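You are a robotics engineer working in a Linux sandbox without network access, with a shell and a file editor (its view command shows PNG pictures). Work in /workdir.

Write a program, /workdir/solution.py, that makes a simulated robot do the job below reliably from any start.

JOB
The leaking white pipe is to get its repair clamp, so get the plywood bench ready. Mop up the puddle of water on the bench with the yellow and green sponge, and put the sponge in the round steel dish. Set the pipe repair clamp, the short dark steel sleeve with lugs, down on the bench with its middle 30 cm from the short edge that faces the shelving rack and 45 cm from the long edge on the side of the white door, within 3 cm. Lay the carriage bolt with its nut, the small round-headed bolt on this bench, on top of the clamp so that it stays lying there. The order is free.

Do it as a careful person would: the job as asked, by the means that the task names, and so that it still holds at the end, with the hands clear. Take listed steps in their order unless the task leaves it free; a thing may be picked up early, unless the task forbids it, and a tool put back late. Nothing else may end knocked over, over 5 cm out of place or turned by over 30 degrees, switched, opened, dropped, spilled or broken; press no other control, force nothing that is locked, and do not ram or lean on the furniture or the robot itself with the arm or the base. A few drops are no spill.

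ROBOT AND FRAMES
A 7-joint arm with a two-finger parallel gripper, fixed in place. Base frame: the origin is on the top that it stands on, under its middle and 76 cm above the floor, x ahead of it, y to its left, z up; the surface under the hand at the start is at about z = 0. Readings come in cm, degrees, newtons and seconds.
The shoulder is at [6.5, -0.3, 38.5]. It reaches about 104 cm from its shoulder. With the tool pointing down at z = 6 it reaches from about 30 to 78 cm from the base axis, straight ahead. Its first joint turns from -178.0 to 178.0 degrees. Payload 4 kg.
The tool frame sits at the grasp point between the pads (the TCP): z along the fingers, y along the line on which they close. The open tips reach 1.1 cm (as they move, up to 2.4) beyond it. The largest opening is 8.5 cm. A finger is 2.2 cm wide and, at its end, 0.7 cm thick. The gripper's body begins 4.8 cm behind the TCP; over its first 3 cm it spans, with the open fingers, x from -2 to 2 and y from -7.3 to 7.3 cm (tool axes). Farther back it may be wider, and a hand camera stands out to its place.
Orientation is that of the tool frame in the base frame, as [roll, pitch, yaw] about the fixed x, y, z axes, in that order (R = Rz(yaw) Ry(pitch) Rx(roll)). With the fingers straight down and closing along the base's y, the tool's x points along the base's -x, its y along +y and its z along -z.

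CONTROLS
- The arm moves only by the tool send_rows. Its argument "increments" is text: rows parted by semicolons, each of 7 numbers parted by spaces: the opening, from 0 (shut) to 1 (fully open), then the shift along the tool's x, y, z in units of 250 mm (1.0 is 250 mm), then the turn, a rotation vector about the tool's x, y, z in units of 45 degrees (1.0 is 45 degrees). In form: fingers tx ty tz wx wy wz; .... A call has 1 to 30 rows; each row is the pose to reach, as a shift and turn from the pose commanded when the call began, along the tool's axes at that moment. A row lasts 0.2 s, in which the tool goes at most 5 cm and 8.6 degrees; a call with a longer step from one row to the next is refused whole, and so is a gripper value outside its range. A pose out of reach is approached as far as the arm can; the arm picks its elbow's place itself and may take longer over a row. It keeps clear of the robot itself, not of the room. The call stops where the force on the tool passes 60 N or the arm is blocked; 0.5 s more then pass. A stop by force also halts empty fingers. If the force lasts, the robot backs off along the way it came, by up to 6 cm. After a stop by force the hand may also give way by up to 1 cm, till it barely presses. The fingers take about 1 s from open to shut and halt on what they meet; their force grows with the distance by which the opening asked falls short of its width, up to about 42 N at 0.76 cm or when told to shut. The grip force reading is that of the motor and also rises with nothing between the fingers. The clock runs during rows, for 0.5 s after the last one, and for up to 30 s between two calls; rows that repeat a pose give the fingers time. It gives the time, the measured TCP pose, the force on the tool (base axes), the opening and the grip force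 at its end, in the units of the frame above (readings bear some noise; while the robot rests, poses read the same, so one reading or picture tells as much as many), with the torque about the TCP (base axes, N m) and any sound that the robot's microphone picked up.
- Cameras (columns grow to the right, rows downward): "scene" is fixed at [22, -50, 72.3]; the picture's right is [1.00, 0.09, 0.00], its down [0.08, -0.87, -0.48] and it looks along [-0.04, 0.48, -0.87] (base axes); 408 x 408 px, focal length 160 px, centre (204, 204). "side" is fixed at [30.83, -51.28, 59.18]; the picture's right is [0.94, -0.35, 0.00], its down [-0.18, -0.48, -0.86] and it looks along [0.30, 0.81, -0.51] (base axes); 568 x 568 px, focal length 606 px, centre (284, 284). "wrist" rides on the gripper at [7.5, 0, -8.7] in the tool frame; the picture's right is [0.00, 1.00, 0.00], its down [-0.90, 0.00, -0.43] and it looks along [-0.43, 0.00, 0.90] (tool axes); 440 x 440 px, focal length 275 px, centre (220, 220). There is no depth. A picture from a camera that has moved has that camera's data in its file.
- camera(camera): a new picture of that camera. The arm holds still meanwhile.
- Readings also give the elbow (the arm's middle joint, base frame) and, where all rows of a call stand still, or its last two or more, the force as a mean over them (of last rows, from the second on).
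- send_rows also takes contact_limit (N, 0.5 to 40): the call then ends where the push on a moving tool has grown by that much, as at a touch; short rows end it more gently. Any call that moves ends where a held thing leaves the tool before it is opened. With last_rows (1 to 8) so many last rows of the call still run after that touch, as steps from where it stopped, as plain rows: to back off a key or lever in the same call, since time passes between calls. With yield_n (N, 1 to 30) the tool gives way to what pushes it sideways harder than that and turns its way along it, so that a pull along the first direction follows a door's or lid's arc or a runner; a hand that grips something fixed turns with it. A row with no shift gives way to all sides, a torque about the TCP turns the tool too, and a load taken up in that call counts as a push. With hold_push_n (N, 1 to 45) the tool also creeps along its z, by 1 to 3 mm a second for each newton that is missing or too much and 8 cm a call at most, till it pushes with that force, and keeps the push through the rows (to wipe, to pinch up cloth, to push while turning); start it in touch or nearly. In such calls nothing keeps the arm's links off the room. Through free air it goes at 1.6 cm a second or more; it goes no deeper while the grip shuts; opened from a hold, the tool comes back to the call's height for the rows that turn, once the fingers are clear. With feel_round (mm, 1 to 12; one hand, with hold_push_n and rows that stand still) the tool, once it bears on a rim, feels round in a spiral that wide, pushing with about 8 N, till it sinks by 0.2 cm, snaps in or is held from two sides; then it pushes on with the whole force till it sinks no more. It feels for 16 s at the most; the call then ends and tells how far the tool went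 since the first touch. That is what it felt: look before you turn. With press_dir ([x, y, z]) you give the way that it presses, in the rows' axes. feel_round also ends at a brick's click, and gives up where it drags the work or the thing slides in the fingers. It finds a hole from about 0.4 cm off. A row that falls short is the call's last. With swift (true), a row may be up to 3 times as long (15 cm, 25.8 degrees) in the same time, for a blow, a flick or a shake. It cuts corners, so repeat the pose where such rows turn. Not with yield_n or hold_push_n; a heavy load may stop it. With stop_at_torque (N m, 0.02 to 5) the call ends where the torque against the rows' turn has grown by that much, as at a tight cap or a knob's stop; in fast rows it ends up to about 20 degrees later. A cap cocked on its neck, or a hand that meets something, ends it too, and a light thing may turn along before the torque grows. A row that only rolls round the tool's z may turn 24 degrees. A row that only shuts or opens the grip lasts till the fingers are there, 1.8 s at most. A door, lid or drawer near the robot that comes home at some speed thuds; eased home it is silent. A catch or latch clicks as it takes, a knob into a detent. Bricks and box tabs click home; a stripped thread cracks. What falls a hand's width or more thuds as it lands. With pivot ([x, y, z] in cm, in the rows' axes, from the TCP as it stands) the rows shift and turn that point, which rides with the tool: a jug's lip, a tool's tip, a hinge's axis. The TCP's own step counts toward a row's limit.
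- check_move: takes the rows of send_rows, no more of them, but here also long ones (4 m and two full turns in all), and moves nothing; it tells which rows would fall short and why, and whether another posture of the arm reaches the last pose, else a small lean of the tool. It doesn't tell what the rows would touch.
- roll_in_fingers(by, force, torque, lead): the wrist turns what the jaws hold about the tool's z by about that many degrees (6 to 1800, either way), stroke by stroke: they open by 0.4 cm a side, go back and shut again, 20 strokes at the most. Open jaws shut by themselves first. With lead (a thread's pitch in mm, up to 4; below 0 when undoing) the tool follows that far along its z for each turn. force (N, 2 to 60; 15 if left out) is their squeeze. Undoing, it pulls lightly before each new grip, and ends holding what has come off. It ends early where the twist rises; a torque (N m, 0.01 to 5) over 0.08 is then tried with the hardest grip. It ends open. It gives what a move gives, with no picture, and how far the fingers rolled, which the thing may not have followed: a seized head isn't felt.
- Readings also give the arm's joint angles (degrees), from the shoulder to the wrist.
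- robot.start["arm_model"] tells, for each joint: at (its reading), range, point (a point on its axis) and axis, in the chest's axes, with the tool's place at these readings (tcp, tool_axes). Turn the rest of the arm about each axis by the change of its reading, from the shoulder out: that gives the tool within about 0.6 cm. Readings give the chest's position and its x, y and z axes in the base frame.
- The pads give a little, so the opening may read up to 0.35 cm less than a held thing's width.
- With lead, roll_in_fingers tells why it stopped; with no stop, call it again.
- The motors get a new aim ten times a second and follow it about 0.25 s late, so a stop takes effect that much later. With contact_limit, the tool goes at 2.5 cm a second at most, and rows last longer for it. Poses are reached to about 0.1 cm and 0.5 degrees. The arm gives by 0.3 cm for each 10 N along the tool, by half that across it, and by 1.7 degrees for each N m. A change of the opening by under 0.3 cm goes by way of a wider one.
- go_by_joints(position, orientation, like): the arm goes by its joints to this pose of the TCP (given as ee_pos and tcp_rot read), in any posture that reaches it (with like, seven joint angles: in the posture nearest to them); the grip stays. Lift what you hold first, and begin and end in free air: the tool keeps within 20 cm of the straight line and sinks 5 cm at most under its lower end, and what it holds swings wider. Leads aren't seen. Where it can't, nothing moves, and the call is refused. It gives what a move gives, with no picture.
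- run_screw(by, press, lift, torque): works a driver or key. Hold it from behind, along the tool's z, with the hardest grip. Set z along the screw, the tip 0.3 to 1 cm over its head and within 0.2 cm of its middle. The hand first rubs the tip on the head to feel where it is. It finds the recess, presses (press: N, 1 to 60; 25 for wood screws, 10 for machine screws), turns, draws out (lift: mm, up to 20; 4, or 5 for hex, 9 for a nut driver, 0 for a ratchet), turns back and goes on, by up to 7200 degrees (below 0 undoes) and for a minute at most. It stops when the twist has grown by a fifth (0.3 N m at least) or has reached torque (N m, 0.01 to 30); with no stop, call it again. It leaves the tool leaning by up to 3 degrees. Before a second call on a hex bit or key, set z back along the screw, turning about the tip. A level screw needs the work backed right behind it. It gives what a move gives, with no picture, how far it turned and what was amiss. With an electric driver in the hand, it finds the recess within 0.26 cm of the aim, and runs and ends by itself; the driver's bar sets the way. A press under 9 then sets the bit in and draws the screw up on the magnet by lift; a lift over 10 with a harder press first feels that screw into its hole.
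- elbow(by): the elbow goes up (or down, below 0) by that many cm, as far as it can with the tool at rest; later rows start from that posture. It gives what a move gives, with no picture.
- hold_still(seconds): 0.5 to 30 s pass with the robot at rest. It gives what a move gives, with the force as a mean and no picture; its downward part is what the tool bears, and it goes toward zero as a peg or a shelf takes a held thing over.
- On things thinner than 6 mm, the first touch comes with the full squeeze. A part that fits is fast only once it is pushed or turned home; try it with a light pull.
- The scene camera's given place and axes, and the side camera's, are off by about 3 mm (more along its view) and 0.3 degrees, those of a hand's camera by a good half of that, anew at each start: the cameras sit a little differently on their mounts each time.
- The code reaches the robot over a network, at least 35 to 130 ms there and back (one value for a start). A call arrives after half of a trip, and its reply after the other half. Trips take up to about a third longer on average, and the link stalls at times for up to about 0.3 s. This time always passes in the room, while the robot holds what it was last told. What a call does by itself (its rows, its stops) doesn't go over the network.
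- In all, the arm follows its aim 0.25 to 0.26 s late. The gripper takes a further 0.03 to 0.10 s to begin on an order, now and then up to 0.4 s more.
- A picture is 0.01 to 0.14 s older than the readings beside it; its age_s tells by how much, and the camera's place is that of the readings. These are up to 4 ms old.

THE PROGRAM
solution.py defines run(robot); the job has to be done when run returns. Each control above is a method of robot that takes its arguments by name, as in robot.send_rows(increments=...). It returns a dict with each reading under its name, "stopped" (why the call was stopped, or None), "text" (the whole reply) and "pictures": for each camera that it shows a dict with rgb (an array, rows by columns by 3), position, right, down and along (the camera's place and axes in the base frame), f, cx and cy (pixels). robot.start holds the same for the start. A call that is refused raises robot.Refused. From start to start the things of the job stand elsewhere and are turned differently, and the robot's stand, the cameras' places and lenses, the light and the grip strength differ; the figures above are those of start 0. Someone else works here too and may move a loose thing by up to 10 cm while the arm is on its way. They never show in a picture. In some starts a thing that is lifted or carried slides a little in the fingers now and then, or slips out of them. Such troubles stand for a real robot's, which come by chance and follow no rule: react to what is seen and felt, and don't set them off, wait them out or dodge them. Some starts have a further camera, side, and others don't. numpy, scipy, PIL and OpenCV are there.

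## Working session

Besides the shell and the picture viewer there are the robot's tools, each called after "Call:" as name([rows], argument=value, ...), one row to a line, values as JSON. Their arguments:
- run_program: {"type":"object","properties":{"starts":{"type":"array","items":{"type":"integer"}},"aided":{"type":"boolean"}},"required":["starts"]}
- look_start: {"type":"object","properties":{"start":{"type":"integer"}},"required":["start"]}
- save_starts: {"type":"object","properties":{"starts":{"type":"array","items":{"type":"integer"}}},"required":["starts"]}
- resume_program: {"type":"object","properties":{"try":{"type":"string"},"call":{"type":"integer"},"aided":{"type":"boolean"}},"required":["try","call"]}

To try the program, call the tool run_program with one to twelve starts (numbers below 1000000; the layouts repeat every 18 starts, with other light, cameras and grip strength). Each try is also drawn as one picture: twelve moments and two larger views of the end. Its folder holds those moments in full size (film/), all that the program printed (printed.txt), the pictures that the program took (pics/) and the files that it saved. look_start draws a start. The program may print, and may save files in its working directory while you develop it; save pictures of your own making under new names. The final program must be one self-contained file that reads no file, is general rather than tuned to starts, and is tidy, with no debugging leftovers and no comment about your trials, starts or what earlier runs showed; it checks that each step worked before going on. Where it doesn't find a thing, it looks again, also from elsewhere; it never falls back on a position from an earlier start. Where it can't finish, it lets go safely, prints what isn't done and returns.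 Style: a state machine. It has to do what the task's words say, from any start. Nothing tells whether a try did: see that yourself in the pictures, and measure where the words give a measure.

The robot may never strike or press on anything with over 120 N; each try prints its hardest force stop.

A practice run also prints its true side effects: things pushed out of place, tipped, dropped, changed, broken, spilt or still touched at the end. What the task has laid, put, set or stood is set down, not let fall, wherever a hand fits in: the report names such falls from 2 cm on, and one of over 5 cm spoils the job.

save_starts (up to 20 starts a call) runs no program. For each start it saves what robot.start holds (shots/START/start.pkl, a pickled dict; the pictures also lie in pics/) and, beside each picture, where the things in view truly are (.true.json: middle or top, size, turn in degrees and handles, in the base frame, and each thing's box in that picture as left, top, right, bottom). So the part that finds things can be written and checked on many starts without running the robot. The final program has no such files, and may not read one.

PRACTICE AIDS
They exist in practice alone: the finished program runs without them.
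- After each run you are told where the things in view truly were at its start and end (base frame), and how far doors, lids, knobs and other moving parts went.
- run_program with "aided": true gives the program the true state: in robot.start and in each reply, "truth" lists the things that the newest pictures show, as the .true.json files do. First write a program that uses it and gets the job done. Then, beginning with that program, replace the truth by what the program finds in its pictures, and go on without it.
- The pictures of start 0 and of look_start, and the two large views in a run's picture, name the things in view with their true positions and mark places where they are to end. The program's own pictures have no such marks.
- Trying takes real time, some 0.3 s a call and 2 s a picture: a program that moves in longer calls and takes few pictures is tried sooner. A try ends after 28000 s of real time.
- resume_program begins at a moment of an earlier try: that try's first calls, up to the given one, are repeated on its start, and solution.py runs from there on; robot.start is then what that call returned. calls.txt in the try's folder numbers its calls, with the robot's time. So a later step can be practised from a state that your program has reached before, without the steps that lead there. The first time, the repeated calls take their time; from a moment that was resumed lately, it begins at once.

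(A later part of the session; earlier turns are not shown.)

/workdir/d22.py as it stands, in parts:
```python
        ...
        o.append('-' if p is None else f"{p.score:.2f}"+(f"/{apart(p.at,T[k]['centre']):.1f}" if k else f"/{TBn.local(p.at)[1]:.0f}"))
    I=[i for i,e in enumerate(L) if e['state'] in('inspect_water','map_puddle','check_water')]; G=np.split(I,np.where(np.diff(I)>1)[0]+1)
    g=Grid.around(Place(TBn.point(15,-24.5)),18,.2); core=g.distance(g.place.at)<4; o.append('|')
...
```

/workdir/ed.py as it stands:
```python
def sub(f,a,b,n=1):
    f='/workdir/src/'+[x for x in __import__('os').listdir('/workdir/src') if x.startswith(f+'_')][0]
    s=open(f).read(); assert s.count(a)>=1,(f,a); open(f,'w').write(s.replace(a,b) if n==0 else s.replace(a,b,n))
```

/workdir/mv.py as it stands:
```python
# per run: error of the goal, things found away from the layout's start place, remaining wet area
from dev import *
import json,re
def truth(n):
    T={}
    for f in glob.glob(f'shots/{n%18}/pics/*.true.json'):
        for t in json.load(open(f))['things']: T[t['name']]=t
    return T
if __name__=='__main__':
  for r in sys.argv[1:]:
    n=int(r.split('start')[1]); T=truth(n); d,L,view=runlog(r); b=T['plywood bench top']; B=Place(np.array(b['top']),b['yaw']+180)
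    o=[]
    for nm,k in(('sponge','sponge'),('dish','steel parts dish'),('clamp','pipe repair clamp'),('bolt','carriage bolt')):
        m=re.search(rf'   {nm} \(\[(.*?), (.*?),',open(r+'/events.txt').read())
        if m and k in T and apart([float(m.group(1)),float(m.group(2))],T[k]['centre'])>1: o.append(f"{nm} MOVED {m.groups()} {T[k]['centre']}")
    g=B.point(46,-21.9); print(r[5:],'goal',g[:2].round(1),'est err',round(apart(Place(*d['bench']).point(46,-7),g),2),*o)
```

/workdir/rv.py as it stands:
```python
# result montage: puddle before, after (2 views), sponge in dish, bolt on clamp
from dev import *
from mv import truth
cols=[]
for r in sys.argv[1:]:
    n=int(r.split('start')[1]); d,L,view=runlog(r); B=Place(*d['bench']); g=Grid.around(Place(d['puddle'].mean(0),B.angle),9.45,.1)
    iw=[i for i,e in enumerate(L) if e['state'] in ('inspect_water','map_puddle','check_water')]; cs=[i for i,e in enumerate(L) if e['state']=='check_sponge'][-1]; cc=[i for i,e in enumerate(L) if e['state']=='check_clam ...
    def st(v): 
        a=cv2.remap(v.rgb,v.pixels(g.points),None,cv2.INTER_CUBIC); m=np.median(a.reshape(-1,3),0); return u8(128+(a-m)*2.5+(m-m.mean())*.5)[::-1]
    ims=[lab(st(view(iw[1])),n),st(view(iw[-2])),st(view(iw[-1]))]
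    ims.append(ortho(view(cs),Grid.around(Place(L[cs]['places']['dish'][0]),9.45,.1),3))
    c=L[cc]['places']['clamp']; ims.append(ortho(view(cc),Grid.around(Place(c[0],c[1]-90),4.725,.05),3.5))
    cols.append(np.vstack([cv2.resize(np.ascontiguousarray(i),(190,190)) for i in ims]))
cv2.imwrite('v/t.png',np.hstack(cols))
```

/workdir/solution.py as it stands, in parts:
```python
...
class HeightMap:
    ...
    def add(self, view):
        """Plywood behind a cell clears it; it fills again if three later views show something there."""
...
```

```bash
cd /workdir && cat src/g_job.py
```

```text
# ----------------------------------------------------------------- the robot

GOAL = (HALF_LENGTH - 30.0, HALF_WIDTH - 45.0)      # the clamp's place, in the bench's frame
GOAL_TOLERANCE = 1.8                                # leaves the rest of the 3 cm for errors of measuring
OVERVIEW = ((14, 14), (52, 15), (52, -17), (16, -19), (34, -2), (-20, -18), (-20, 18), (-54, -18), (-54, 18))
CLAMP_ROOM = 7.5                                    # what the clamp and the fingers beside it take up
FREE_HEIGHT = 12.0                                  # the empty hand travels above this


class Worker:
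    """What the robot knows of the bench, and the skills that the states are made of."""

    def __init__(self, robot):
        self.arm = Arm(robot)
        self.bench = self.space = self.pipe = self.goal = self.hold = None
        self.places = {}
        self.keep_free = []

    def terrain(self, without=None):
        return Terrain(self.space, self.places, self.pipe, without)

    def look(self):
        load = self.hold and np.vstack([self.hold.load(), self.hold.load(self.hold.thing.height)])
        view = View(self.arm.picture("wrist"), self.arm.pose, self.arm.width, load)
        self.space.add(view)
        return view

    def look_at(self, point, height, swing=0.0, slant=0.0):
        pose = camera_pose(point, height, swing, slant)
        self.arm.travel(pose, FREE_HEIGHT if height < 40 else 2 * FREE_HEIGHT)
        return self.look()

    def overview_spots(self):
        """Points that cover the bench as far as the arm reaches, from the goal's half on."""
        spots = [self.bench.point(*spot) for spot in OVERVIEW]
        return [flat(SHOULDER) + np.clip(apart(spot, SHOULDER), 30, 90) * unit(azimuth(spot))
                for spot in spots if abs(azimuth(spot)) < 130]

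    def note(self, thing, view, area, leniency=1.0):
        """Finds the thing in the view and remembers its place; None if it does not show."""
        place = None
        if thing is SPONGE and DISH in self.places:
            place = SPONGE_TOP.find(view, around(self.places[DISH].at, 2, DISH_FLOOR))
        place = place or thing.find(view, area, leniency)
        if place:
            self.places[thing] = place
        return place

    def search(self, thing):
        """Looks for the thing round its last place, then all over the bench; gives the view that shows it."""
        spots = self.overview_spots()
        looks = [(spot, 45) for spot in spots] + [(spot, 36, 40, 15) for spot in spots]
        if thing in self.places:
            near = self.places[thing].at
            looks.sort(key=lambda look: apart(look[0], near))
            looks[:0] = [(near, 26), (near, 42), (near, 30, 50, 15), (near, 30, -50, 15)]
        for look in looks:
            try:
                view = self.look_at(*look)
            except OutOfReach:
                continue
            if self.note(thing, view, whole(self.bench)):
                return view
        raise Trouble(f"the {thing.name} is nowhere to be seen")

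    def known(self, thing):
        if thing not in self.places:
            self.search(thing)
        return self.places[thing]

    def plan(self, thing):
        """The best hold on the thing, and the thing's place as that hold has it."""
        place, terrain = self.known(thing), self.terrain(thing)
        if thing is SPONGE:
            return cheapest(sponge_holds(place, terrain))
        if thing is CLAMP:
            return cheapest(clamp_holds(place, self.goal, terrain))
        return cheapest(bolt_holds(place, self.known(CLAMP), terrain))

    def approach(self, thing):
        """Hovers over the thing until a picture from there confirms its place; gives hold and place."""
        arm = self.arm
        for _ in range(5):
            hold, place = self.plan(thing)
            arm.rise_to(FREE_HEIGHT - 3)
            arm.grip(thing.opening)
            arm.travel(hold.pose(place).backed(8.0).leaned_into_reach(), FREE_HEIGHT - 3)
            seen = self.note(thing, self.look(), around(place.at, 14))
            if seen is None:
                self.search(thing)
                continue
            if thing is not CLAMP and abs(wrap(seen.angle - place.angle)) > 90:
                seen = seen.turned(180)
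            if apart(seen.at, place.at) < 1.0 and abs(wrap(seen.angle - place.angle)) < 10:
                return hold, seen
        raise Trouble(f"the {thing.name} does not stay where it was seen")

    def take(self, thing):
        arm = self.arm
        planned, place = self.approach(thing)
        for count, spot in enumerate(thing.spots):
            hold = planned.shifted([spot, 0, 0])
            pose = hold.pose(place)
            if count:
                arm.grip(thing.opening)
            else:
                arm.move(pose.backed(5.0))
                arm.settle(pose.backed(5.0))
            if arm.feel(pose, 6.0, 0.5) and np.linalg.norm(arm.pose.at - pose.at) > 0.5:
                raise Trouble(f"the fingers met something on their way to the {thing.name}")
            arm.grip(hold.squeeze)
            if arm.width <= thing.widths[1]:
                break
        self.hold = hold
        self.check_grip()

    def holding(self):
        if self.hold is None or not self.hold.thing.widths[0] <= self.arm.width <= self.hold.thing.widths[1]:
            return False
        return self.arm.reply["gripper_force"] > 2.2

    def check_grip(self):
        if not self.holding():
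            self.arm.wait(0.6)          # the fingers may still be on their way
        if not self.holding():
            raise Trouble(f"the {self.hold.thing.name} is not rightly in the fingers")

    def carry(self, goal):
        """Carries the load low and round other things, to just over the goal pose."""
        arm, hold, terrain = self.arm, self.hold, self.terrain(self.hold.thing)
        height = CARRY_HEIGHT if hold.square else SKIM_HEIGHT
        radius = np.linalg.norm(hold.load()[:, :2], axis=1).max() + 1.5
        points = [flat(point, goal.at[2]) for point in terrain.route(arm.pose.at, goal.at, radius, height)]
        poses = terrain.raised([arm.pose, *arm.along(points, goal)], hold, height)
        arm.move(poses[0], step=1.0)
        self.check_grip()
        arm.move(*poses[1:], step=2.0)
        self.check_grip()

    def lower(self, pose):
        """Lowers the load at the pose until it touches."""
        arm = self.arm
        arm.move(Pose(flat(pose.at, arm.pose.at[2]), pose.axes), step=1.0)
        touched = arm.feel(pose.shifted(-1.2 * UP), 3.0)
        self.check_grip()
        if not touched:
            raise Trouble(f"the {self.hold.thing.name} touched nothing")

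    def release(self, opening=None):
        arm, thing = self.arm, self.hold.thing
        self.places[thing] = self.hold.place(arm.pose)
        arm.grip(opening or thing.opening)
        self.hold = None
        arm.move(arm.pose.backed(6.0).leaned_into_reach(), step=1.0)

    def park(self):
        """Sets the load down on a free spot of the bench, in easy reach."""
        spot = self.terrain(self.hold.thing).free_spot(self.arm.pose.at, self.keep_free)
        turn = azimuth(spot) - azimuth(self.arm.pose.at)
        place = Place(spot, self.arm.pose.heading - self.hold.grip.heading + turn)
        self.carry(self.hold.pose(place))
        self.lower(self.hold.pose(place))
        self.release()

    def clear(self, thing, points, room):
        """Puts the thing aside if it lies within `room` of these points."""
        if thing in self.places and np.linalg.norm(self.places[thing].local(points), axis=1).min() < room:
            self.take(thing)
            self.park()


# --------------------------------------------------------- the state machine

class Job(Worker):
    """The states: each method gives the next one, and any Trouble leads to `recover`."""
    PARTS = {"water": "mopping up the puddle", "sponge": "putting the sponge in the dish",
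             "clamp": "setting the clamp in its place", "bolt": "laying the bolt on the clamp"}
    TRIES = 7

    def __init__(self, robot):
        super().__init__(robot)
        self.robot = robot
        self.done, self.tries = set(), Counter()
        self.views = []
        self.puddle = self.water = None
        self.mopped = self.reviewed = False
        self.checks = []

    def run(self):
        state = self.find_bench
        while state:
            try:
                state = state()
            except (Trouble, self.robot.Refused) as trouble:
                print(f"{state.__name__}: {trouble}")
                state = {self.recover: self.let_go, self.let_go: self.choose,
                         self.finish: None}.get(state, self.recover)
        for part, words in self.PARTS.items():
            if part not in self.done:
                print(f"Not done: {words}.")
        if len(self.done) == len(self.PARTS):
            print("The bench is ready.")

    def due(self, part):
        """Whether the part is still open and may be tried once more; counts that try."""
        if part in self.done:
            return False
        self.tries[part] += 1
        return self.tries[part] <= self.TRIES

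    def choose(self):
        if self.goal is None:
            return self.find_bench if self.due("bench") else self.finish
        if self.checks:
            return self.checks.pop()
        if self.due("water"):
            if self.water is not None:
                return self.take_sponge
            return self.check_water if self.mopped else self.find_puddle
        if self.due("sponge"):
            return self.take_sponge
        if self.due("clamp"):
            return self.take_clamp
        if "clamp" in self.done and self.due("bolt"):
            return self.take_bolt
        return self.finish if self.reviewed else self.review

    def find_bench(self):
        if self.tries["bench"]:
            aside = unit(60 * (-1) ** self.tries["bench"])
            self.arm.travel(camera_pose(40 * aside, 45), 2 * FREE_HEIGHT)
        self.bench = fit_bench(View(self.arm.picture("scene")))
        if self.bench is None:
            raise Trouble("the scene camera does not show the bench")
        self.space = HeightMap(self.bench)
        return self.survey

    def survey(self):
        self.views += [self.look_at(spot, 52) for spot in self.overview_spots()[:4]]
        self.bench = fit_edges(self.bench, self.views)
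        self.pipe = self.best(PIPE_TOP)
        if self.pipe and self.bench.local(self.pipe.at)[1] > 0 and self.due("bench"):
            self.bench = self.bench.turned(180)         # the pipe lies on the side away from the door
            return self.survey
        self.places = {thing: place for thing in (SPONGE, DISH, CLAMP, BOLT) if (place := self.best(thing))}
        self.goal = self.bench.point(*GOAL)
        self.keep_free = [self.goal]
        return self.choose

    def best(self, sought):
        found = filter(None, (sought.find(view, whole(self.bench)) for view in self.views))
        return max(found, key=lambda place: place.score, default=None)

    # The puddle and the sponge

    def find_puddle(self):
        """Picks a large wet patch, the nearer to the leaking pipe the better."""
        grid = self.space.grid
        for spot in [None, *self.overview_spots()[::-1]]:
            if spot is not None:
                self.views.append(self.look_at(spot, 45))
            labels, count = ndimage.label(grid.shrink(water_map(self.views, grid)[0], 1.0))
            patches = [labels == label for label in range(1, count + 1)]
            patches = [grid.points[patch] for patch in patches if grid.area(patch) > 4]
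            if patches:
                aside = [abs(self.pipe.local(patch.mean(axis=0))[1]) if self.pipe else 0 for patch in patches]
                self.puddle = cheapest(((10 + far) / len(patch), patch) for far, patch in zip(aside, patches))
                return self.map_puddle
        raise Trouble("no puddle is to be seen")

    def look_at_puddle(self):
        """Looks from several sides, since the arm's shadow hides water; gives the views and a grid there."""
        middle = self.puddle.mean(axis=0)
        grid = Grid.around(Place(middle), 18, 0.2)
        views = [self.look_at(middle, 32, 45, 12)]
        for swing, slant in ((-45, 12), (90, 20), (-90, 20)):
            views.append(self.look_at(middle, 32, swing, slant))
            if water_map(views, grid)[1][grid.index(self.puddle)].mean() > 0.95:
                break
        self.pipe = PIPE_TOP.find(views[1], around(middle, 14)) or self.pipe
        return views, grid

    def map_puddle(self):
        views, grid = self.look_at_puddle()
        self.views += views
        wet, core = water_map(views, grid)[0], grid.mask(self.puddle)
        if wet[core].mean() < 0.4:
            return self.choose
        inner = grid.shrink(wet, 1.0)
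        core |= ndimage.binary_propagation(core & inner, mask=inner)
        self.puddle, self.water = grid.points[core], grid.points[grid.grow(core, 1.0)]
        self.keep_free.append(self.puddle.mean(axis=0))
        return self.take_sponge

    def check_water(self):
        """Looks for what is left of the puddle; the fringes of shadows do not count."""
        views, grid = self.look_at_puddle()
        wet, lit = water_map(views, grid)
        wet &= grid.shrink(lit, 0.4) & grid.grow(grid.mask(self.puddle), 3.0)
        wet = grid.grow(grid.shrink(wet, 0.4), 0.4)
        if grid.area(wet) < 1.0:
            self.done.add("water")
            return self.choose
        self.water = grid.points[wet]
        return self.take_sponge

    def take_sponge(self):
        self.done.discard("sponge")
        self.known(DISH)
        if self.water is not None:
            self.clear(BOLT, self.water, 4.5)
            self.clear(CLAMP, self.water, 6.5)
        self.take(SPONGE)
        if not self.hold.square:
            return self.fetch_sponge
        return self.mop if self.water is not None and self.tries["water"] <= self.TRIES else self.stow_sponge

    def fetch_sponge(self):
        self.park()
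        return self.take_sponge if self.due("fetch") else self.choose

    def mop(self):
        arm, hold = self.arm, self.hold
        strokes = mop_strokes(self.water, self.pipe)
        self.carry(hold.pose(strokes[0]))
        self.lower(hold.pose(strokes[0]))
        self.water, self.mopped = None, True
        lift = arm.pose.at[2] - hold.grip.at[2]
        for place in strokes + strokes[-2::-1]:
            arm.move(hold.pose(place, lift), step=0.5)
            self.check_grip()
        self.hold = hold.shifted(lift * UP)
        return self.stow_sponge

    def stow_sponge(self):
        for _ in range(3):
            dish = self.places[DISH]
            place = Place(flat(dish.at, DISH_FLOOR), azimuth(dish.at))
            self.carry(self.hold.pose(place))
            seen = self.note(DISH, self.look(), around(dish.at, 12), leniency=0.7)
            if seen is None:
                self.checks.append(self.check_sponge)
                raise Trouble("the dish is no longer there")
            if apart(seen.at, dish.at) < 1.5:
                place = replace(place, at=flat(seen.at, DISH_FLOOR))
                self.lower(self.hold.pose(place).leaned_into_reach())
                self.release(7.6)
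                return self.check_sponge
        raise Trouble("the dish does not stay where it was seen")

    def check_sponge(self):
        self.done.discard("sponge")
        view, dish = self.search(DISH), self.places[DISH]
        sponge = self.note(SPONGE, view, around(dish.at, 15))
        if sponge and apart(sponge.at, dish.at) < 2.5:
            self.done.add("sponge")
        return self.choose

    # The clamp and the bolt

    def take_clamp(self):
        self.look_at(self.goal, 32)
        if apart(self.known(CLAMP).at, self.goal) > CLAMP_ROOM:
            self.clear(BOLT, [self.goal], CLAMP_ROOM)
        self.take(CLAMP)
        return self.set_clamp

    def set_clamp(self):
        place = cheapest(clamp_stands(self.hold, self.goal, self.terrain(CLAMP)))
        self.carry(self.hold.pose(place))
        self.lower(self.hold.pose(place))
        self.release()
        return self.check_clamp

    def take_bolt(self):
        hold, bolt = self.plan(BOLT)
        cramped = self.terrain(BOLT).overlap(hold.pose(bolt), hand_points(BOLT.opening)) > 0.5
        if cramped and apart(bolt.at, self.goal) < CLAMP_ROOM:
            return self.make_room
        self.take(BOLT)
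        return self.lay_bolt

    def make_room(self):
        """The bolt lies too close to the clamp for the fingers, so the clamp gives way."""
        self.done.discard("clamp")
        self.take(CLAMP)
        self.park()
        self.search(BOLT)
        return self.choose

    def lay_bolt(self):
        arm, hold, clamp = self.arm, self.hold, self.places[CLAMP]
        seat = hold.on_clamp(clamp)
        self.carry(seat)
        if not sleeve_shows(self.look(), clamp):
            self.checks.append(self.check_clamp)
            raise Trouble("the clamp is no longer in its place")
        arm.move(seat.shifted(1.2 * UP))
        arm.feel(seat, 2.5, 0.25)
        self.check_grip()
        self.release(2.2)
        return self.check_clamp

    def check_clamp(self):
        """Sees whether the clamp is in its place, and whether the bolt lies on it."""
        self.done -= {"clamp", "bolt"}
        felt = self.known(CLAMP)
        view, clamp = self.search(CLAMP), self.places[CLAMP]
        if apart(clamp.at, felt.at) < 0.8 and abs(wrap(clamp.angle - felt.angle)) < 5:
            # Sideways, the fingers that set it down tell its place better than the camera.
            self.places[CLAMP] = Place(felt.point(felt.local(clamp.at)[0] / 2), felt.angle)
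        if apart(clamp.at, self.goal) < GOAL_TOLERANCE:
            self.done.add("clamp")
        if self.tries["bolt"]:
            loose = self.note(BOLT, view, around(clamp.at, 15))
            if not loose and mark_on_sleeve(view, clamp) > 0.11:
                self.done.add("bolt")
        return self.choose

    # Troubles and the end

    def recover(self):
        self.arm.wait(0.5)
        if self.holding():
            self.park()
            return self.choose
        return self.let_go

    def let_go(self):
        """Opens the hand, low over the bench if there is something in it, and lifts it clear."""
        arm, hold = self.arm, self.hold
        if hold:
            if self.holding():
                arm.feel(Pose(flat(arm.pose.at, hold.grip.at[2]), arm.pose.axes), 3.0)
            self.hold = None
            self.places[hold.thing] = hold.place(arm.pose)
            arm.grip(hold.thing.opening)
        arm.rise_to(FREE_HEIGHT)
        if hold:
            self.search(hold.thing)
        return self.choose

    def review(self):
        """A last look at the work; what no longer holds is done again."""
        self.reviewed = True
        self.checks += [self.check_clamp, self.check_sponge]
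        return self.choose

    def finish(self):
        self.arm.rise_to(2 * FREE_HEIGHT)
        return None


def run(robot):
    Job(robot).run()
```

```bash
cd /workdir && sed -i "s/in ('inspect_water','map_puddle','check_water')/in ('inspect_water','look_at_puddle')/" rv.py && sed -i "s/in('inspect_water','map_puddle','check_water')/in('inspect_water','look_at_puddle')/" d22.py && python rv.py runs/024* ; python d22.py 1 runs/024*
```

```text
024_start124 goal 0.9 0.98/0.4 0.92/0.5 0.68/0.4 0.83/0.7 0.69/-31 | 72.1 0.0 | 0.83/0.2 0.79/0.5 0.78/0.2 m0.37
024_start126 goal 0.6 0.99/0.4 0.88/0.7 0.75/0.3 0.83/0.3 0.73/-30 | 71.5 0.0 | 0.82/0.4 0.80/0.5 0.80/0.1 m0.35
024_start127 goal 0.3 0.96/0.1 0.90/0.2 0.79/0.1 0.85/0.3 0.82/-31 | 70.4 0.0 | 0.97/0.1 0.88/0.1 0.86/0.2 m0.31
024_start128 goal 0.8 0.90/0.5 0.86/0.4 0.73/0.5 0.90/0.8 0.83/-32 | 72.4 0.0 | 0.77/0.4 0.73/0.6 0.77/0.4 m0.31
024_start131 goal 0.5 0.97/0.3 0.85/0.4 0.74/0.2 0.78/0.2 0.82/-32 | 72.8 0.0 | 0.85/0.2 0.76/0.4 0.81/0.2 m0.33
024_start142 goal 0.4 0.98/0.1 0.94/0.4 0.77/0.0 0.76/0.7 0.74/-31 | 70.0 0.0 | 0.98/0.2 0.85/0.6 0.84/0.1 m0.32
024_start153 goal 0.3 0.97/0.1 0.92/0.0 0.71/0.2 0.83/0.3 0.69/-31 | 71.2 0.0 | 0.86/0.1 0.85/0.1 0.81/0.2 m0.37
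024_start166 goal 0.5 0.97/0.1 0.87/0.2 0.73/0.3 0.74/0.4 0.76/-31 | 70.6 0.0 | 0.89/0.3 0.71/0.3 0.87/0.1 m0.24
024_start172 goal 0.5 0.99/0.1 0.89/0.1 0.79/0.1 0.88/0.4 0.87/-31 | 72.7 0.0 | 0.88/0.1 0.78/0.2 0.85/0.1 m0.28
024_start180 goal 0.4 0.99/0.6 0.93/0.3 0.76/0.2 0.83/0.2 0.78/-31 | 68.6 0.0 | 0.98/0.1 0.93/0.0 0.85/0.1 m0.35
024_start186 goal 0.4 0.99/0.3 0.91/0.3 0.77/0.5 0.83/0.6 0.86/-32 | 72.5 0.0 | 0.84/0.4 0.85/0.3 0.81/0.1 m0.28
024_start195 goal 0.4 0.98/0.2 0.91/0.2 0.77/0.2 0.82/0.1 0.82/-33 | 71.8 0.0 | 0.88/0.3 0.84/0.1 0.86/0.0 m0.32
```

View /workdir/v/t.png

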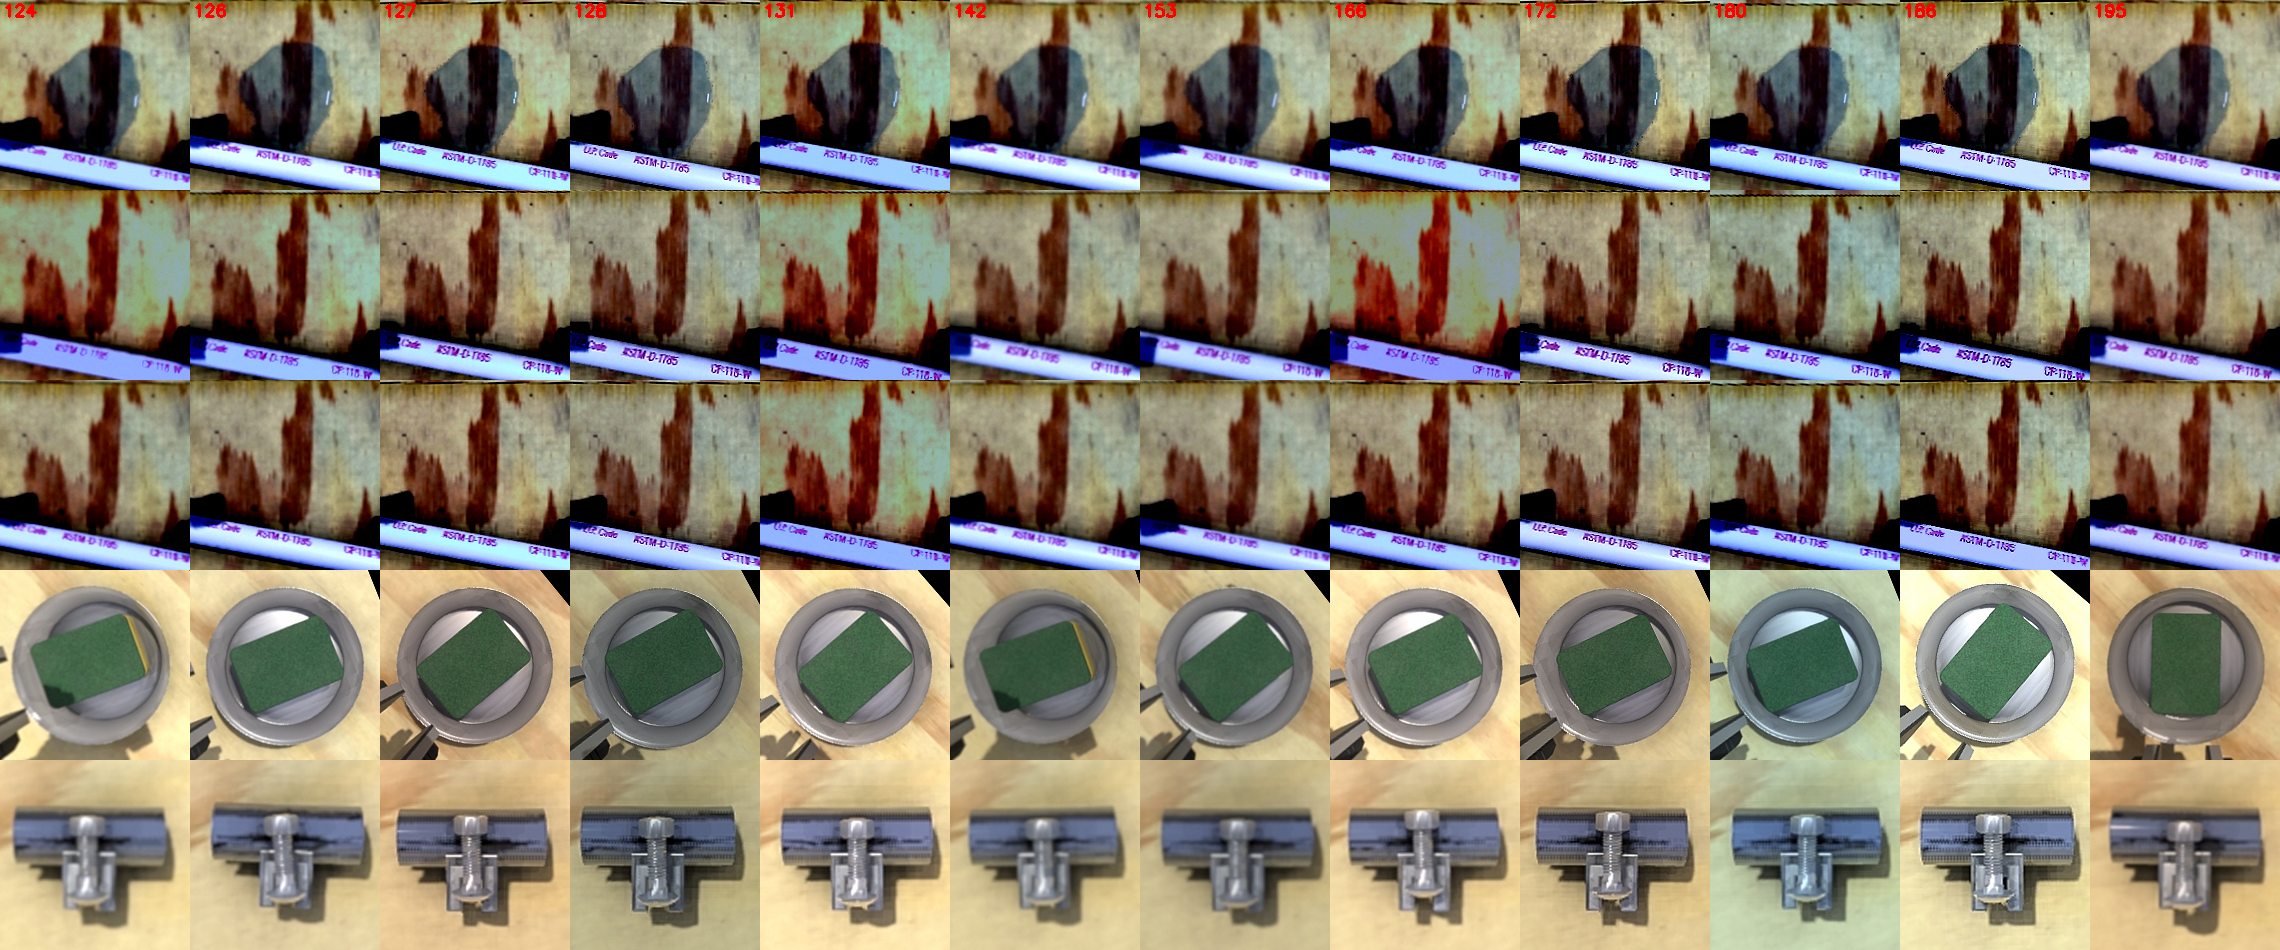

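```bash
cd /workdir && ls runs/024_start186 runs/024_start186/pics | head -70; cat runs/024_start186/printed.txt | head; cat runs/024_start186/events.txt | cut -c1-160 | head -80
```

```text
runs/024_start186:
calls.txt
events.txt
film
film.png
log.pkl
pics
printed.txt
solution.py

runs/024_start186/pics:
000_scene.json
000_scene.png
000_side.json
000_side.png
000_wrist.json
000_wrist.png
001_scene.json
001_scene.png
004_wrist.json
004_wrist.png
006_wrist.json
006_wrist.png
009_wrist.json
009_wrist.png
011_wrist.json
011_wrist.png
014_wrist.json
014_wrist.png
016_wrist.json
016_wrist.png
020_wrist.json
020_wrist.png
037_wrist.json
037_wrist.png
062_wrist.json
062_wrist.png
070_wrist.json
070_wrist.png
073_wrist.json
073_wrist.png
075_wrist.json
075_wrist.png
078_wrist.json
078_wrist.png
081_wrist.json
081_wrist.png
097_wrist.json
097_wrist.png
100_wrist.json
100_wrist.png
109_wrist.json
109_wrist.png
115_wrist.json
115_wrist.png
118_wrist.json
118_wrist.png
120_wrist.json
120_wrist.png
The bench is ready.
> find_bench t=0 cpu=1 pic=0 w=8.51 gf=0.2 z=26.85
> survey t=0 cpu=2 pic=1 w=8.51 gf=0.2 z=26.85
> find_puddle t=14 cpu=16 pic=5 w=8.51 gf=0.0 z=41.83
> map_puddle t=14 cpu=16 pic=5 w=8.51 gf=0.0 z=41.83
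> look_at_puddle t=14 cpu=16 pic=5 w=8.51 gf=0.0 z=41.83
> take_sponge t=35 cpu=17 pic=7 w=8.51 gf=0.1 z=22.90
   send2  t=36.6 at=[63.8, 1.6] z=22.90 aim=22.90 w=8.51 gf=0.0 F=[0.5, -0.5, -0.3]  
   sponge ([69.2, 35.4, 0.0], 134, 0.92) pic=7
   send10 {'contact_limit': 6.0} t=44.8 at=[69.3, 35.4] z=2.40 aim=2.44 w=8.51 gf=0.0 F=[0.1, 0.0, 0.4]  
   send2  t=46.5 at=[69.3, 35.5] z=2.71 aim=2.40 w=4.38 gf=8.4 F=[-0.5, 0.1, 3.2]  
> fetch_sponge t=46 cpu=18 pic=8 w=4.38 gf=8.4 z=2.71
   send1  t=47.4 at=[69.4, 35.5] z=2.74 aim=2.78 w=4.38 gf=8.2 F=[-0.5, -0.1, 2.6]  
   send6  t=49.2 at=[58.5, 33.4] z=2.72 aim=2.75 w=4.38 gf=7.8 F=[1.3, 0.1, 2.8]  
   send1  t=50.0 at=[58.7, 33.5] z=2.70 aim=2.72 w=4.38 gf=8.2 F=[-0.8, -1.3, 3.5]  
   send5 {'contact_limit': 3.0} t=51.3 at=[58.6, 33.5] z=2.66 aim=1.24 w=4.38 gf=7.6 F=[0.5, -0.5, 3.6] stopped in row 3: the force on the tool changed by as mu
   send2  t=52.9 at=[58.7, 33.6] z=2.58 aim=2.66 w=8.50 gf=0.0 F=[-0.7, 0.2, -0.4]  
> take_sponge t=55 cpu=18 pic=8 w=8.50 gf=0.0 z=8.78
   send2  t=56.7 at=[58.8, 33.7] z=8.94 aim=8.96 w=8.50 gf=0.1 F=[0.5, 0.7, 0.9]  
   sponge ([58.7, 33.5, 0.0], 137, 0.94) pic=8
   send11 {'contact_limit': 6.0} t=62.9 at=[58.6, 33.5] z=2.52 aim=2.90 w=8.50 gf=0.0 F=[-1.4, -0.1, -0.8]  
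   send2  t=64.6 at=[58.6, 33.5] z=2.73 aim=2.52 w=4.83 gf=7.0 F=[-0.7, 0.0, 2.6]  
> mop t=65 cpu=19 pic=9 w=4.83 gf=7.0 z=2.73
   send3  t=65.9 at=[58.6, 33.2] z=5.63 aim=5.72 w=4.83 gf=5.5 F=[-0.1, -0.2, 1.1]  
   send17  t=70.0 at=[59.7, 1.1] z=5.53 aim=5.70 w=4.83 gf=6.2 F=[0.3, 1.1, -1.0]  
   send1  t=70.8 at=[59.7, 0.8] z=5.53 aim=5.53 w=4.83 gf=6.0 F=[-0.6, -0.9, -0.5]  
   send13 {'contact_limit': 3.0} t=73.8 at=[59.6, 0.9] z=2.85 aim=1.70 w=4.83 gf=6.2 F=[-0.5, 1.1, 1.0] stopped in row 12: the force on the tool changed by as m
   send1  t=74.7 at=[59.6, 0.8] z=2.89 aim=2.85 w=4.83 gf=6.2 F=[0.0, 0.6, 0.9]  
   send15  t=78.3 at=[65.7, 4.8] z=2.74 aim=2.85 w=4.83 gf=6.7 F=[-1.5, -2.2, 2.3]  
   send8  t=80.6 at=[67.7, 1.9] z=2.85 aim=2.85 w=4.83 gf=6.0 F=[-0.9, 1.5, 1.7]  
   send15  t=84.2 at=[61.8, -2.1] z=2.80 aim=2.85 w=4.83 gf=5.9 F=[0.2, 1.7, 1.9]  
   send15  t=87.8 at=[67.9, 1.8] z=2.86 aim=2.85 w=4.83 gf=6.0 F=[-1.1, -0.8, 0.7]  
   send8  t=90.1 at=[65.3, 5.0] z=2.88 aim=2.85 w=4.83 gf=6.8 F=[0.4, -0.7, 0.9]  
   send15  t=93.8 at=[59.8, 0.8] z=2.84 aim=2.85 w=4.83 gf=6.8 F=[0.6, 1.4, 1.2]  
> stow_sponge t=94 cpu=19 pic=9 w=4.83 gf=6.8 z=2.84
   send3  t=95.1 at=[59.7, 0.8] z=5.56 aim=5.68 w=4.83 gf=5.4 F=[1.2, 0.1, -0.6]  
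   send24  t=100.6 at=[39.8, 39.3] z=8.67 aim=8.25 w=4.83 gf=5.3 F=[-0.5, 0.3, -0.3]  
   dish ([39.7, 39.6, 0.0], 0, 0.58) pic=9
   send1  t=102.0 at=[39.6, 39.5] z=8.72 aim=8.67 w=4.83 gf=5.5 F=[0.0, -0.9, -0.5]  
   send19 {'contact_limit': 3.0} t=106.0 at=[39.5, 39.6] z=4.27 aim=3.05 w=4.83 gf=6.1 F=[-0.5, 0.1, 1.7] stopped in row 16: the force on the tool changed by as
   send2  t=107.4 at=[39.5, 39.6] z=4.27 aim=4.27 w=7.61 gf=0.1 F=[-0.9, -0.8, -0.2]  
> check_sponge t=109 cpu=19 pic=10 w=7.61 gf=0.0 z=10.37
   dish ([39.5, 39.2, 0.0], 0, 0.85) pic=10
   sponge ([39.6, 39.5, 1.4], 50, 0.93) pic=10
> check_water t=111 cpu=20 pic=11 w=7.61 gf=0.1 z=16.11
> look_at_puddle t=111 cpu=20 pic=11 w=7.61 gf=0.1 z=16.11
> take_clamp t=119 cpu=21 pic=13 w=7.61 gf=0.1 z=23.08
   send2  t=124.5 at=[68.8, 33.1] z=21.74 aim=21.69 w=5.53 gf=0.0 F=[0.6, -0.5, 0.6]  
   clamp ([77.1, 7.2, 0.0], -50, 0.84) pic=14
   send10 {'contact_limit': 6.0} t=132.9 at=[75.5, 9.0] z=2.74 aim=2.84 w=5.53 gf=0.1 F=[0.6, 0.3, 0.0]  
   send2  t=134.6 at=[75.6, 9.1] z=2.80 aim=2.74 w=2.59 gf=44.0 F=[0.0, 0.1, 0.5]  
> set_clamp t=135 cpu=23 pic=15 w=2.59 gf=44.0 z=2.80
   send3  t=135.9 at=[75.6, 9.1] z=5.63 aim=5.64 w=2.59 gf=43.2 F=[-1.0, -0.3, -1.2]  
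   send16  t=139.8 at=[71.3, 34.5] z=5.71 aim=5.64 w=2.56 gf=43.8 F=[0.4, -0.7, -1.2]  
   send1  t=140.6 at=[71.6, 34.7] z=5.79 aim=5.71 w=2.56 gf=44.0 F=[0.1, -0.5, -1.3]  
   send14 {'contact_limit': 3.0} t=143.3 at=[71.7, 34.8] z=3.13 aim=1.64 w=2.56 gf=43.3 F=[-0.6, -0.2, 1.3] stopped in row 10: the force on the tool changed by 
   send2  t=144.8 at=[71.7, 34.8] z=3.12 aim=3.13 w=5.47 gf=0.1 F=[0.2, 0.1, -0.1]  
> check_clamp t=147 cpu=23 pic=15 w=5.47 gf=0.1 z=9.07
   clamp ([73.7, 35.7, 0.0], 28, 0.86) pic=15
> take_bolt t=149 cpu=24 pic=16 w=5.47 gf=0.0 z=15.89
   send2  t=151.7 at=[68.9, 33.5] z=15.86 aim=15.89 w=3.16 gf=0.1 F=[-1.1, -0.7, -0.9]  
   bolt ([68.6, 16.1, 0.0], 47, 0.85) pic=16
   send10 {'contact_limit': 6.0} t=158.6 at=[68.3, 15.9] z=3.00 aim=2.82 w=3.16 gf=0.0 F=[0.5, 0.3, -0.7]  
   send2  t=160.2 at=[68.3, 15.9] z=3.01 aim=3.00 w=0.94 gf=43.9 F=[0.0, 0.5, -0.5]  
> lay_bolt t=160 cpu=24 pic=17 w=0.94 gf=43.9 z=3.01
   send3  t=161.5 at=[68.4, 16.0] z=5.65 aim=5.65 w=0.94 gf=43.2 F=[0.1, -0.6, -0.5]  
   send11  t=164.5 at=[73.0, 35.2] z=7.72 aim=7.81 w=0.94 gf=43.9 F=[-0.2, -0.3, -1.0]  
   sleeve True
   send1  t=165.7 at=[73.0, 35.5] z=7.30 aim=7.26 w=0.94 gf=43.7 F=[-0.5, 0.1, -0.7]  
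   send5 {'contact_limit': 2.5} t=167.6 at=[72.8, 35.6] z=6.41 aim=6.06 w=0.94 gf=43.8 F=[0.2, -0.1, 1.3] stopped in row 5: the force on the tool changed by as 
   send2  t=169.4 at=[72.8, 35.6] z=6.40 aim=6.41 w=2.19 gf=0.1 F=[0.1, -0.2, 0.5]  
> check_clamp t=171 cpu=25 pic=18 w=2.19 gf=0.0 z=12.06
   clamp ([73.7, 35.7, 0.0], 28, 0.8) pic=18
   bolt None pic=18
   mark 0.291
> review t=172 cpu=26 pic=19 w=2.19 gf=0.0 z=15.83
> check_sponge t=172 cpu=26 pic=19 w=2.19 gf=0.0 z=15.83
   dish ([39.7, 39.7, 0.0], 0, 0.81) pic=19
   sponge ([39.6, 39.5, 1.4], 50, 0.9) pic=19
> check_clamp t=176 cpu=27 pic=20 w=2.19 gf=0.1 z=16.11
   clamp ([73.7, 35.7, 0.0], 28, 0.81) pic=20
```

```bash
cd /workdir && for r in runs/024*; do echo $r $(wc -l < $r/calls.txt) $(tail -1 $r/calls.txt | cut -c1-80); done; cat mk.sh; cat dbg.py; cat mki.sh inj.py plan.py | head -120
```

```text
runs/024_start124 96 96 178.8 s send_rows
runs/024_start126 88 88 168.0 s send_rows
runs/024_start127 83 83 161.9 s send_rows
runs/024_start128 96 96 181.6 s send_rows
runs/024_start131 84 84 161.1 s send_rows
runs/024_start142 94 94 182.8 s send_rows
runs/024_start153 99 99 189.9 s send_rows
runs/024_start166 98 98 176.0 s send_rows
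runs/024_start172 97 97 179.6 s send_rows
runs/024_start180 84 84 163.8 s send_rows
runs/024_start186 98 98 182.6 s send_rows
runs/024_start195 85 85 176.4 s send_rows
#!/bin/sh
cd /workdir; cat src/*.py > solution.py; [ -n "$1" ] && cat "$1.py" >> solution.py; python -c "import solution"; wc -l solution.py


import pickle as _pk, traceback as _tb, time as _tm
_LOG=[]; _ST=['']; _EV=[]
_mos=mark_on_sleeve
def mark_on_sleeve(view,clamp):
    m=_mos(view,clamp); _EV.append(f"   mark {m:.3f}"); return m
_ss=sleeve_shows
def sleeve_shows(view,clamp):
    _EV.append(f"   sleeve {_ss(view,clamp)}"); return _ss(view,clamp)
def _setup(robot):
    job=Job(robot); arm=job.arm
    def r(x): return np.round(np.array(x,float),1).tolist()
    for name,f in list(vars(Job).items()):
        if callable(f) and not name.startswith('_') and name not in('run','due','best'):
            def mk(f,name):
                def w(*a,**k):
                    _ST[0]=name
                    if name!='choose': _EV.append(f"> {name} t={arm.reply['time']:.0f} cpu={_tm.process_time():.0f} pic={len(_LOG)} w={arm.width:.2f} gf={arm.reply['gripper_force']:.1f} z={arm.pose.at[2]:.2f}")
                    return f(job,*a,**k)
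                w.__name__=name; return w
            setattr(job,name,mk(f,name))
    pic0=robot.camera
    def picture(camera):
        rep=pic0(camera=camera); p=rep['pictures'][camera]
        load=job.hold and np.vstack([job.hold.load(),job.hold.load(job.hold.thing.height)])
        _LOG.append(dict(state=_ST[0],cam=camera,pic=p,at=arm.pose.at,axes=arm.pose.axes,width=arm.width,load=load,truth=rep.get('truth'),places={t.name:(p.at,p.angle,p.score) for t,p in job.places.items()},hold=job.hold and (job.hold.grip.at,job.hold.grip.axes)))
        return p
    arm.picture=picture
    note0=job.note
    def note(thing,view,area,leniency=1.0):
        p=note0(thing,view,area,leniency); _EV.append(f"   {thing.name} {p and (r(p.at),round(p.angle),round(float(p.score),2))} pic={len(_LOG)-1}"); return p
    job.note=note
    send0=arm.send
    def send(poses,**o):
        s=send0(poses,**o)
        if s or o or job.hold or len(poses)==2 and poses[0] is poses[1]: _EV.append(f"   send{len(poses)} {o or ''} t={arm.reply['time']:.1f} at={r(arm.pose.at[:2])} z={arm.pose.at[2]:.2f} aim={poses[-1].at[2]:.2f} w={arm.width:.2f} gf={arm.reply['gripper_force']:.1f} F={r(arm.reply['force'])} {(s or '')[:60]} {arm.reply.get('sound') or ''}")
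        return s
    arm.send=send
    return job
def _go(robot,job):
    try: job.run()
    except Exception: print(_tb.format_exc())
    open('events.txt','w').write('\n'.join(_EV)+'\n')
    _pk.dump(dict(log=_LOG,bench=job.bench and (job.bench.at,job.bench.angle),pipe=job.pipe and (job.pipe.at,job.pipe.angle),puddle=job.puddle,start=robot.start.get('truth')),open('log.pkl','wb'))
def run(robot):
    _go(robot,_setup(robot))
#!/bin/sh
cd /workdir; cat src/*.py dbg.py inj.py plan.py > solution.py; python -c "import solution"


def _dropper(job, thing, share, times=1):
    """opens the fingers during the carry of `thing`, as if it had slipped out"""
    arm=job.arm; move0=arm.move; left=[times]
    def move(*poses,step=4.0,**o):
        if left[0] and job.hold and job.hold.thing is thing and step==2.0 and len(poses)>3 and _ST[0] in('mop','set_clamp','lay_bolt','stow_sponge'):
            left[0]-=1; k=share if isinstance(share,int) else int(share*len(poses))
            move0(*poses[:k],step=step); op=arm.opening
            _EV.append(f"   INJECT drop {thing.name} at {arm.pose.at.round(1)}")
            arm.grip(thing.opening); arm.send([arm.pose]*2)
            move0(arm.pose.shifted(4*UP)); arm.grip(op)
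            return move0(*[p.shifted(4*UP) for p in poses[k:]],step=step)
        return move0(*poses,step=step,**o)
    arm.move=move
def _stale(job, state, thing, shift, turn=0):
    f=getattr(job,state); left=[1]
    def w():
        if left[0]:
            left[0]=0; p=job.places[thing]; job.places[thing]=Place(p.at+np.array([*shift,0]),p.angle+turn); _EV.append(f"   INJECT stale {thing.name}")
        return f()
    w.__name__=state; setattr(job,state,w)
def _halfmop(job):
    global mop_strokes
    ms=mop_strokes; left=[1]
    def m(water,pipe):
        s=ms(water,pipe)
        if left[0]:
            left[0]=0; _EV.append("   INJECT half mop"); return [s[0],Place(s[0].point(0,0.5),s[0].angle)]
        return s
    mop_strokes=m
def _missbolt(job,off):
    left=[1]; f=job.lay_bolt
    def w():
        if left[0]:
            left[0]=0; c=job.places[CLAMP]; hold=job.hold; arm=job.arm; _EV.append("   INJECT bolt beside")
            p=hold.on_clamp(Place(c.point(*off),c.angle)); job.carry(hold.on_clamp(c)); arm.move(Pose(flat(p.at,arm.pose.at[2]),p.axes)); arm.feel(p,2.5); job.release(2.2); return job.check_clamp
        return f()
    w.__name__='lay_bolt'; job.lay_bolt=w
def run(robot):
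    job=_setup(robot)
    import json
    key=int(round(robot.start['pictures']['scene']['f']*1000))
    print('key',key)
    exec(_PLAN.get(key,_PLAN[None]))
    _go(robot,job)
def _truepuddle(job):
    def find_puddle():
        g=job.space.grid; job.puddle=g.points[g.distance(job.bench.point(15,-24.5))<3.5]; return job.inspect_water
    job.find_puddle=find_puddle

_PLAN={None:"_truepuddle(job); _halfmop(job); job.TRIES=3"}
```

```bash
cd /workdir && cp -r src src_v3 && python - <<'E'
from ed import sub
sub('c','''    All colours are taken relative to the plywood in the same picture, and mostly as a
    tone that neither shadows nor the wood's grain change.
    """
''','''    All colours are taken relative to the plywood in the same picture, and mostly as a
    tone that neither shadows nor the wood's grain change. The layers are:
      grey   colourless things; of these, steel (no glare), dark and pale
      vivid  things more colourful than the wood; of these, green
      wood   bare plywood; top also takes in its overexposed parts
      lit    plywood out of the shadows; wet is where water dulls it
      shade  brightness, as a logarithm and not cut to that range
    """
''')
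E
python - <<'E'
import re
s=open('/workdir/src/b_arm.py').read().rstrip('\n')+'\n'; open('/workdir/src/b_arm.py','w').write(s)
E
./mk.sh; python -m pycodestyle --max-line-length=115 solution.py 2>&1 | head; python -m pyflakes solution.py 2>&1 | head; awk '{ if (length($0)>110) print FILENAME": "FNR": "length($0) }' solution.py; grep -n -B3 -A2 '^# ---' solution.py | head -80
python - <<'E'
import ast,re,collections
s=open('/workdir/solution.py').read(); t=ast.parse(s)
names=set()
for n in ast.walk(t):
    if isinstance(n,(ast.FunctionDef,ast.ClassDef)): names.add(n.name)
    if isinstance(n,ast.Name) and isinstance(n.ctx,ast.Store): names.add(n.id)
    if isinstance(n,ast.Attribute) and isinstance(n.ctx,ast.Store): names.add(n.attr)
    if isinstance(n,ast.arg): names.add(n.arg)
print([n for n in names if len(re.findall(r'\b'+n+r'\b',s))<2])
for l in ['shade','grey','steel','dark','vivid','pale','green','wood','top','lit','wet']: print(l, s.count('"'+l+'"'),end='; ')
E
```

```text
1305 solution.py
python3.13: No module named pycodestyle
python3.13: No module named pyflakes
solution.py: 562: 111
solution.py: 578: 116
solution.py: 799: 113
28-    """No pose of the arm serves."""
29-
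30-
31:# ------------------------------------------------------------------ geometry
32-
33-def wrap(angle):
--
124-        return np.hypot(self.points[..., 0] - point[0], self.points[..., 1] - point[1])
125-
126-
127:# ----------------------------------------------------------------------- arm
128-
129-SHOULDER = np.array([6.0, 0.0, 38.5])
--
310-    return best[1]
311-
312-
313:# -------------------------------------------------------------------- vision
314-
315-CLIPPED = 250                           # brighter channels may have been cut off
--
540-    return ndimage.uniform_filter1d(brighter, 9)[aside < 1.5].max()
541-
542-
543:# --------------------------------------------------------------------- bench
544-
545-HALF_LENGTH, HALF_WIDTH = 76.0, 38.0    # the bench's frame: ahead to the rack, left to the door
--
620-    return wet, lit > 0.5
621-
622-
623:# ------------------------------------------------------------------ planning
624-
625-CARRY_HEIGHT = 2.8                      # loads are carried low, round other things
--
848-            for k, ahead in enumerate(rows) for side in sides[::(-1) ** k]]
849-
850-
851:# ----------------------------------------------------------------- the robot
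852-
853-GOAL = (HALF_LENGTH - 30.0, HALF_WIDTH - 45.0)      # the clamp's place, in the bench's frame
--
1019-            self.park()
1020-
1021-
1022:# --------------------------------------------------------- the state machine
1023-
1024-class Job(Worker):
[]
shade 2; grey 12; steel 3; dark 4; vivid 4; pale 4; green 2; wood 2; top 3; lit 2; wet 2; 
```

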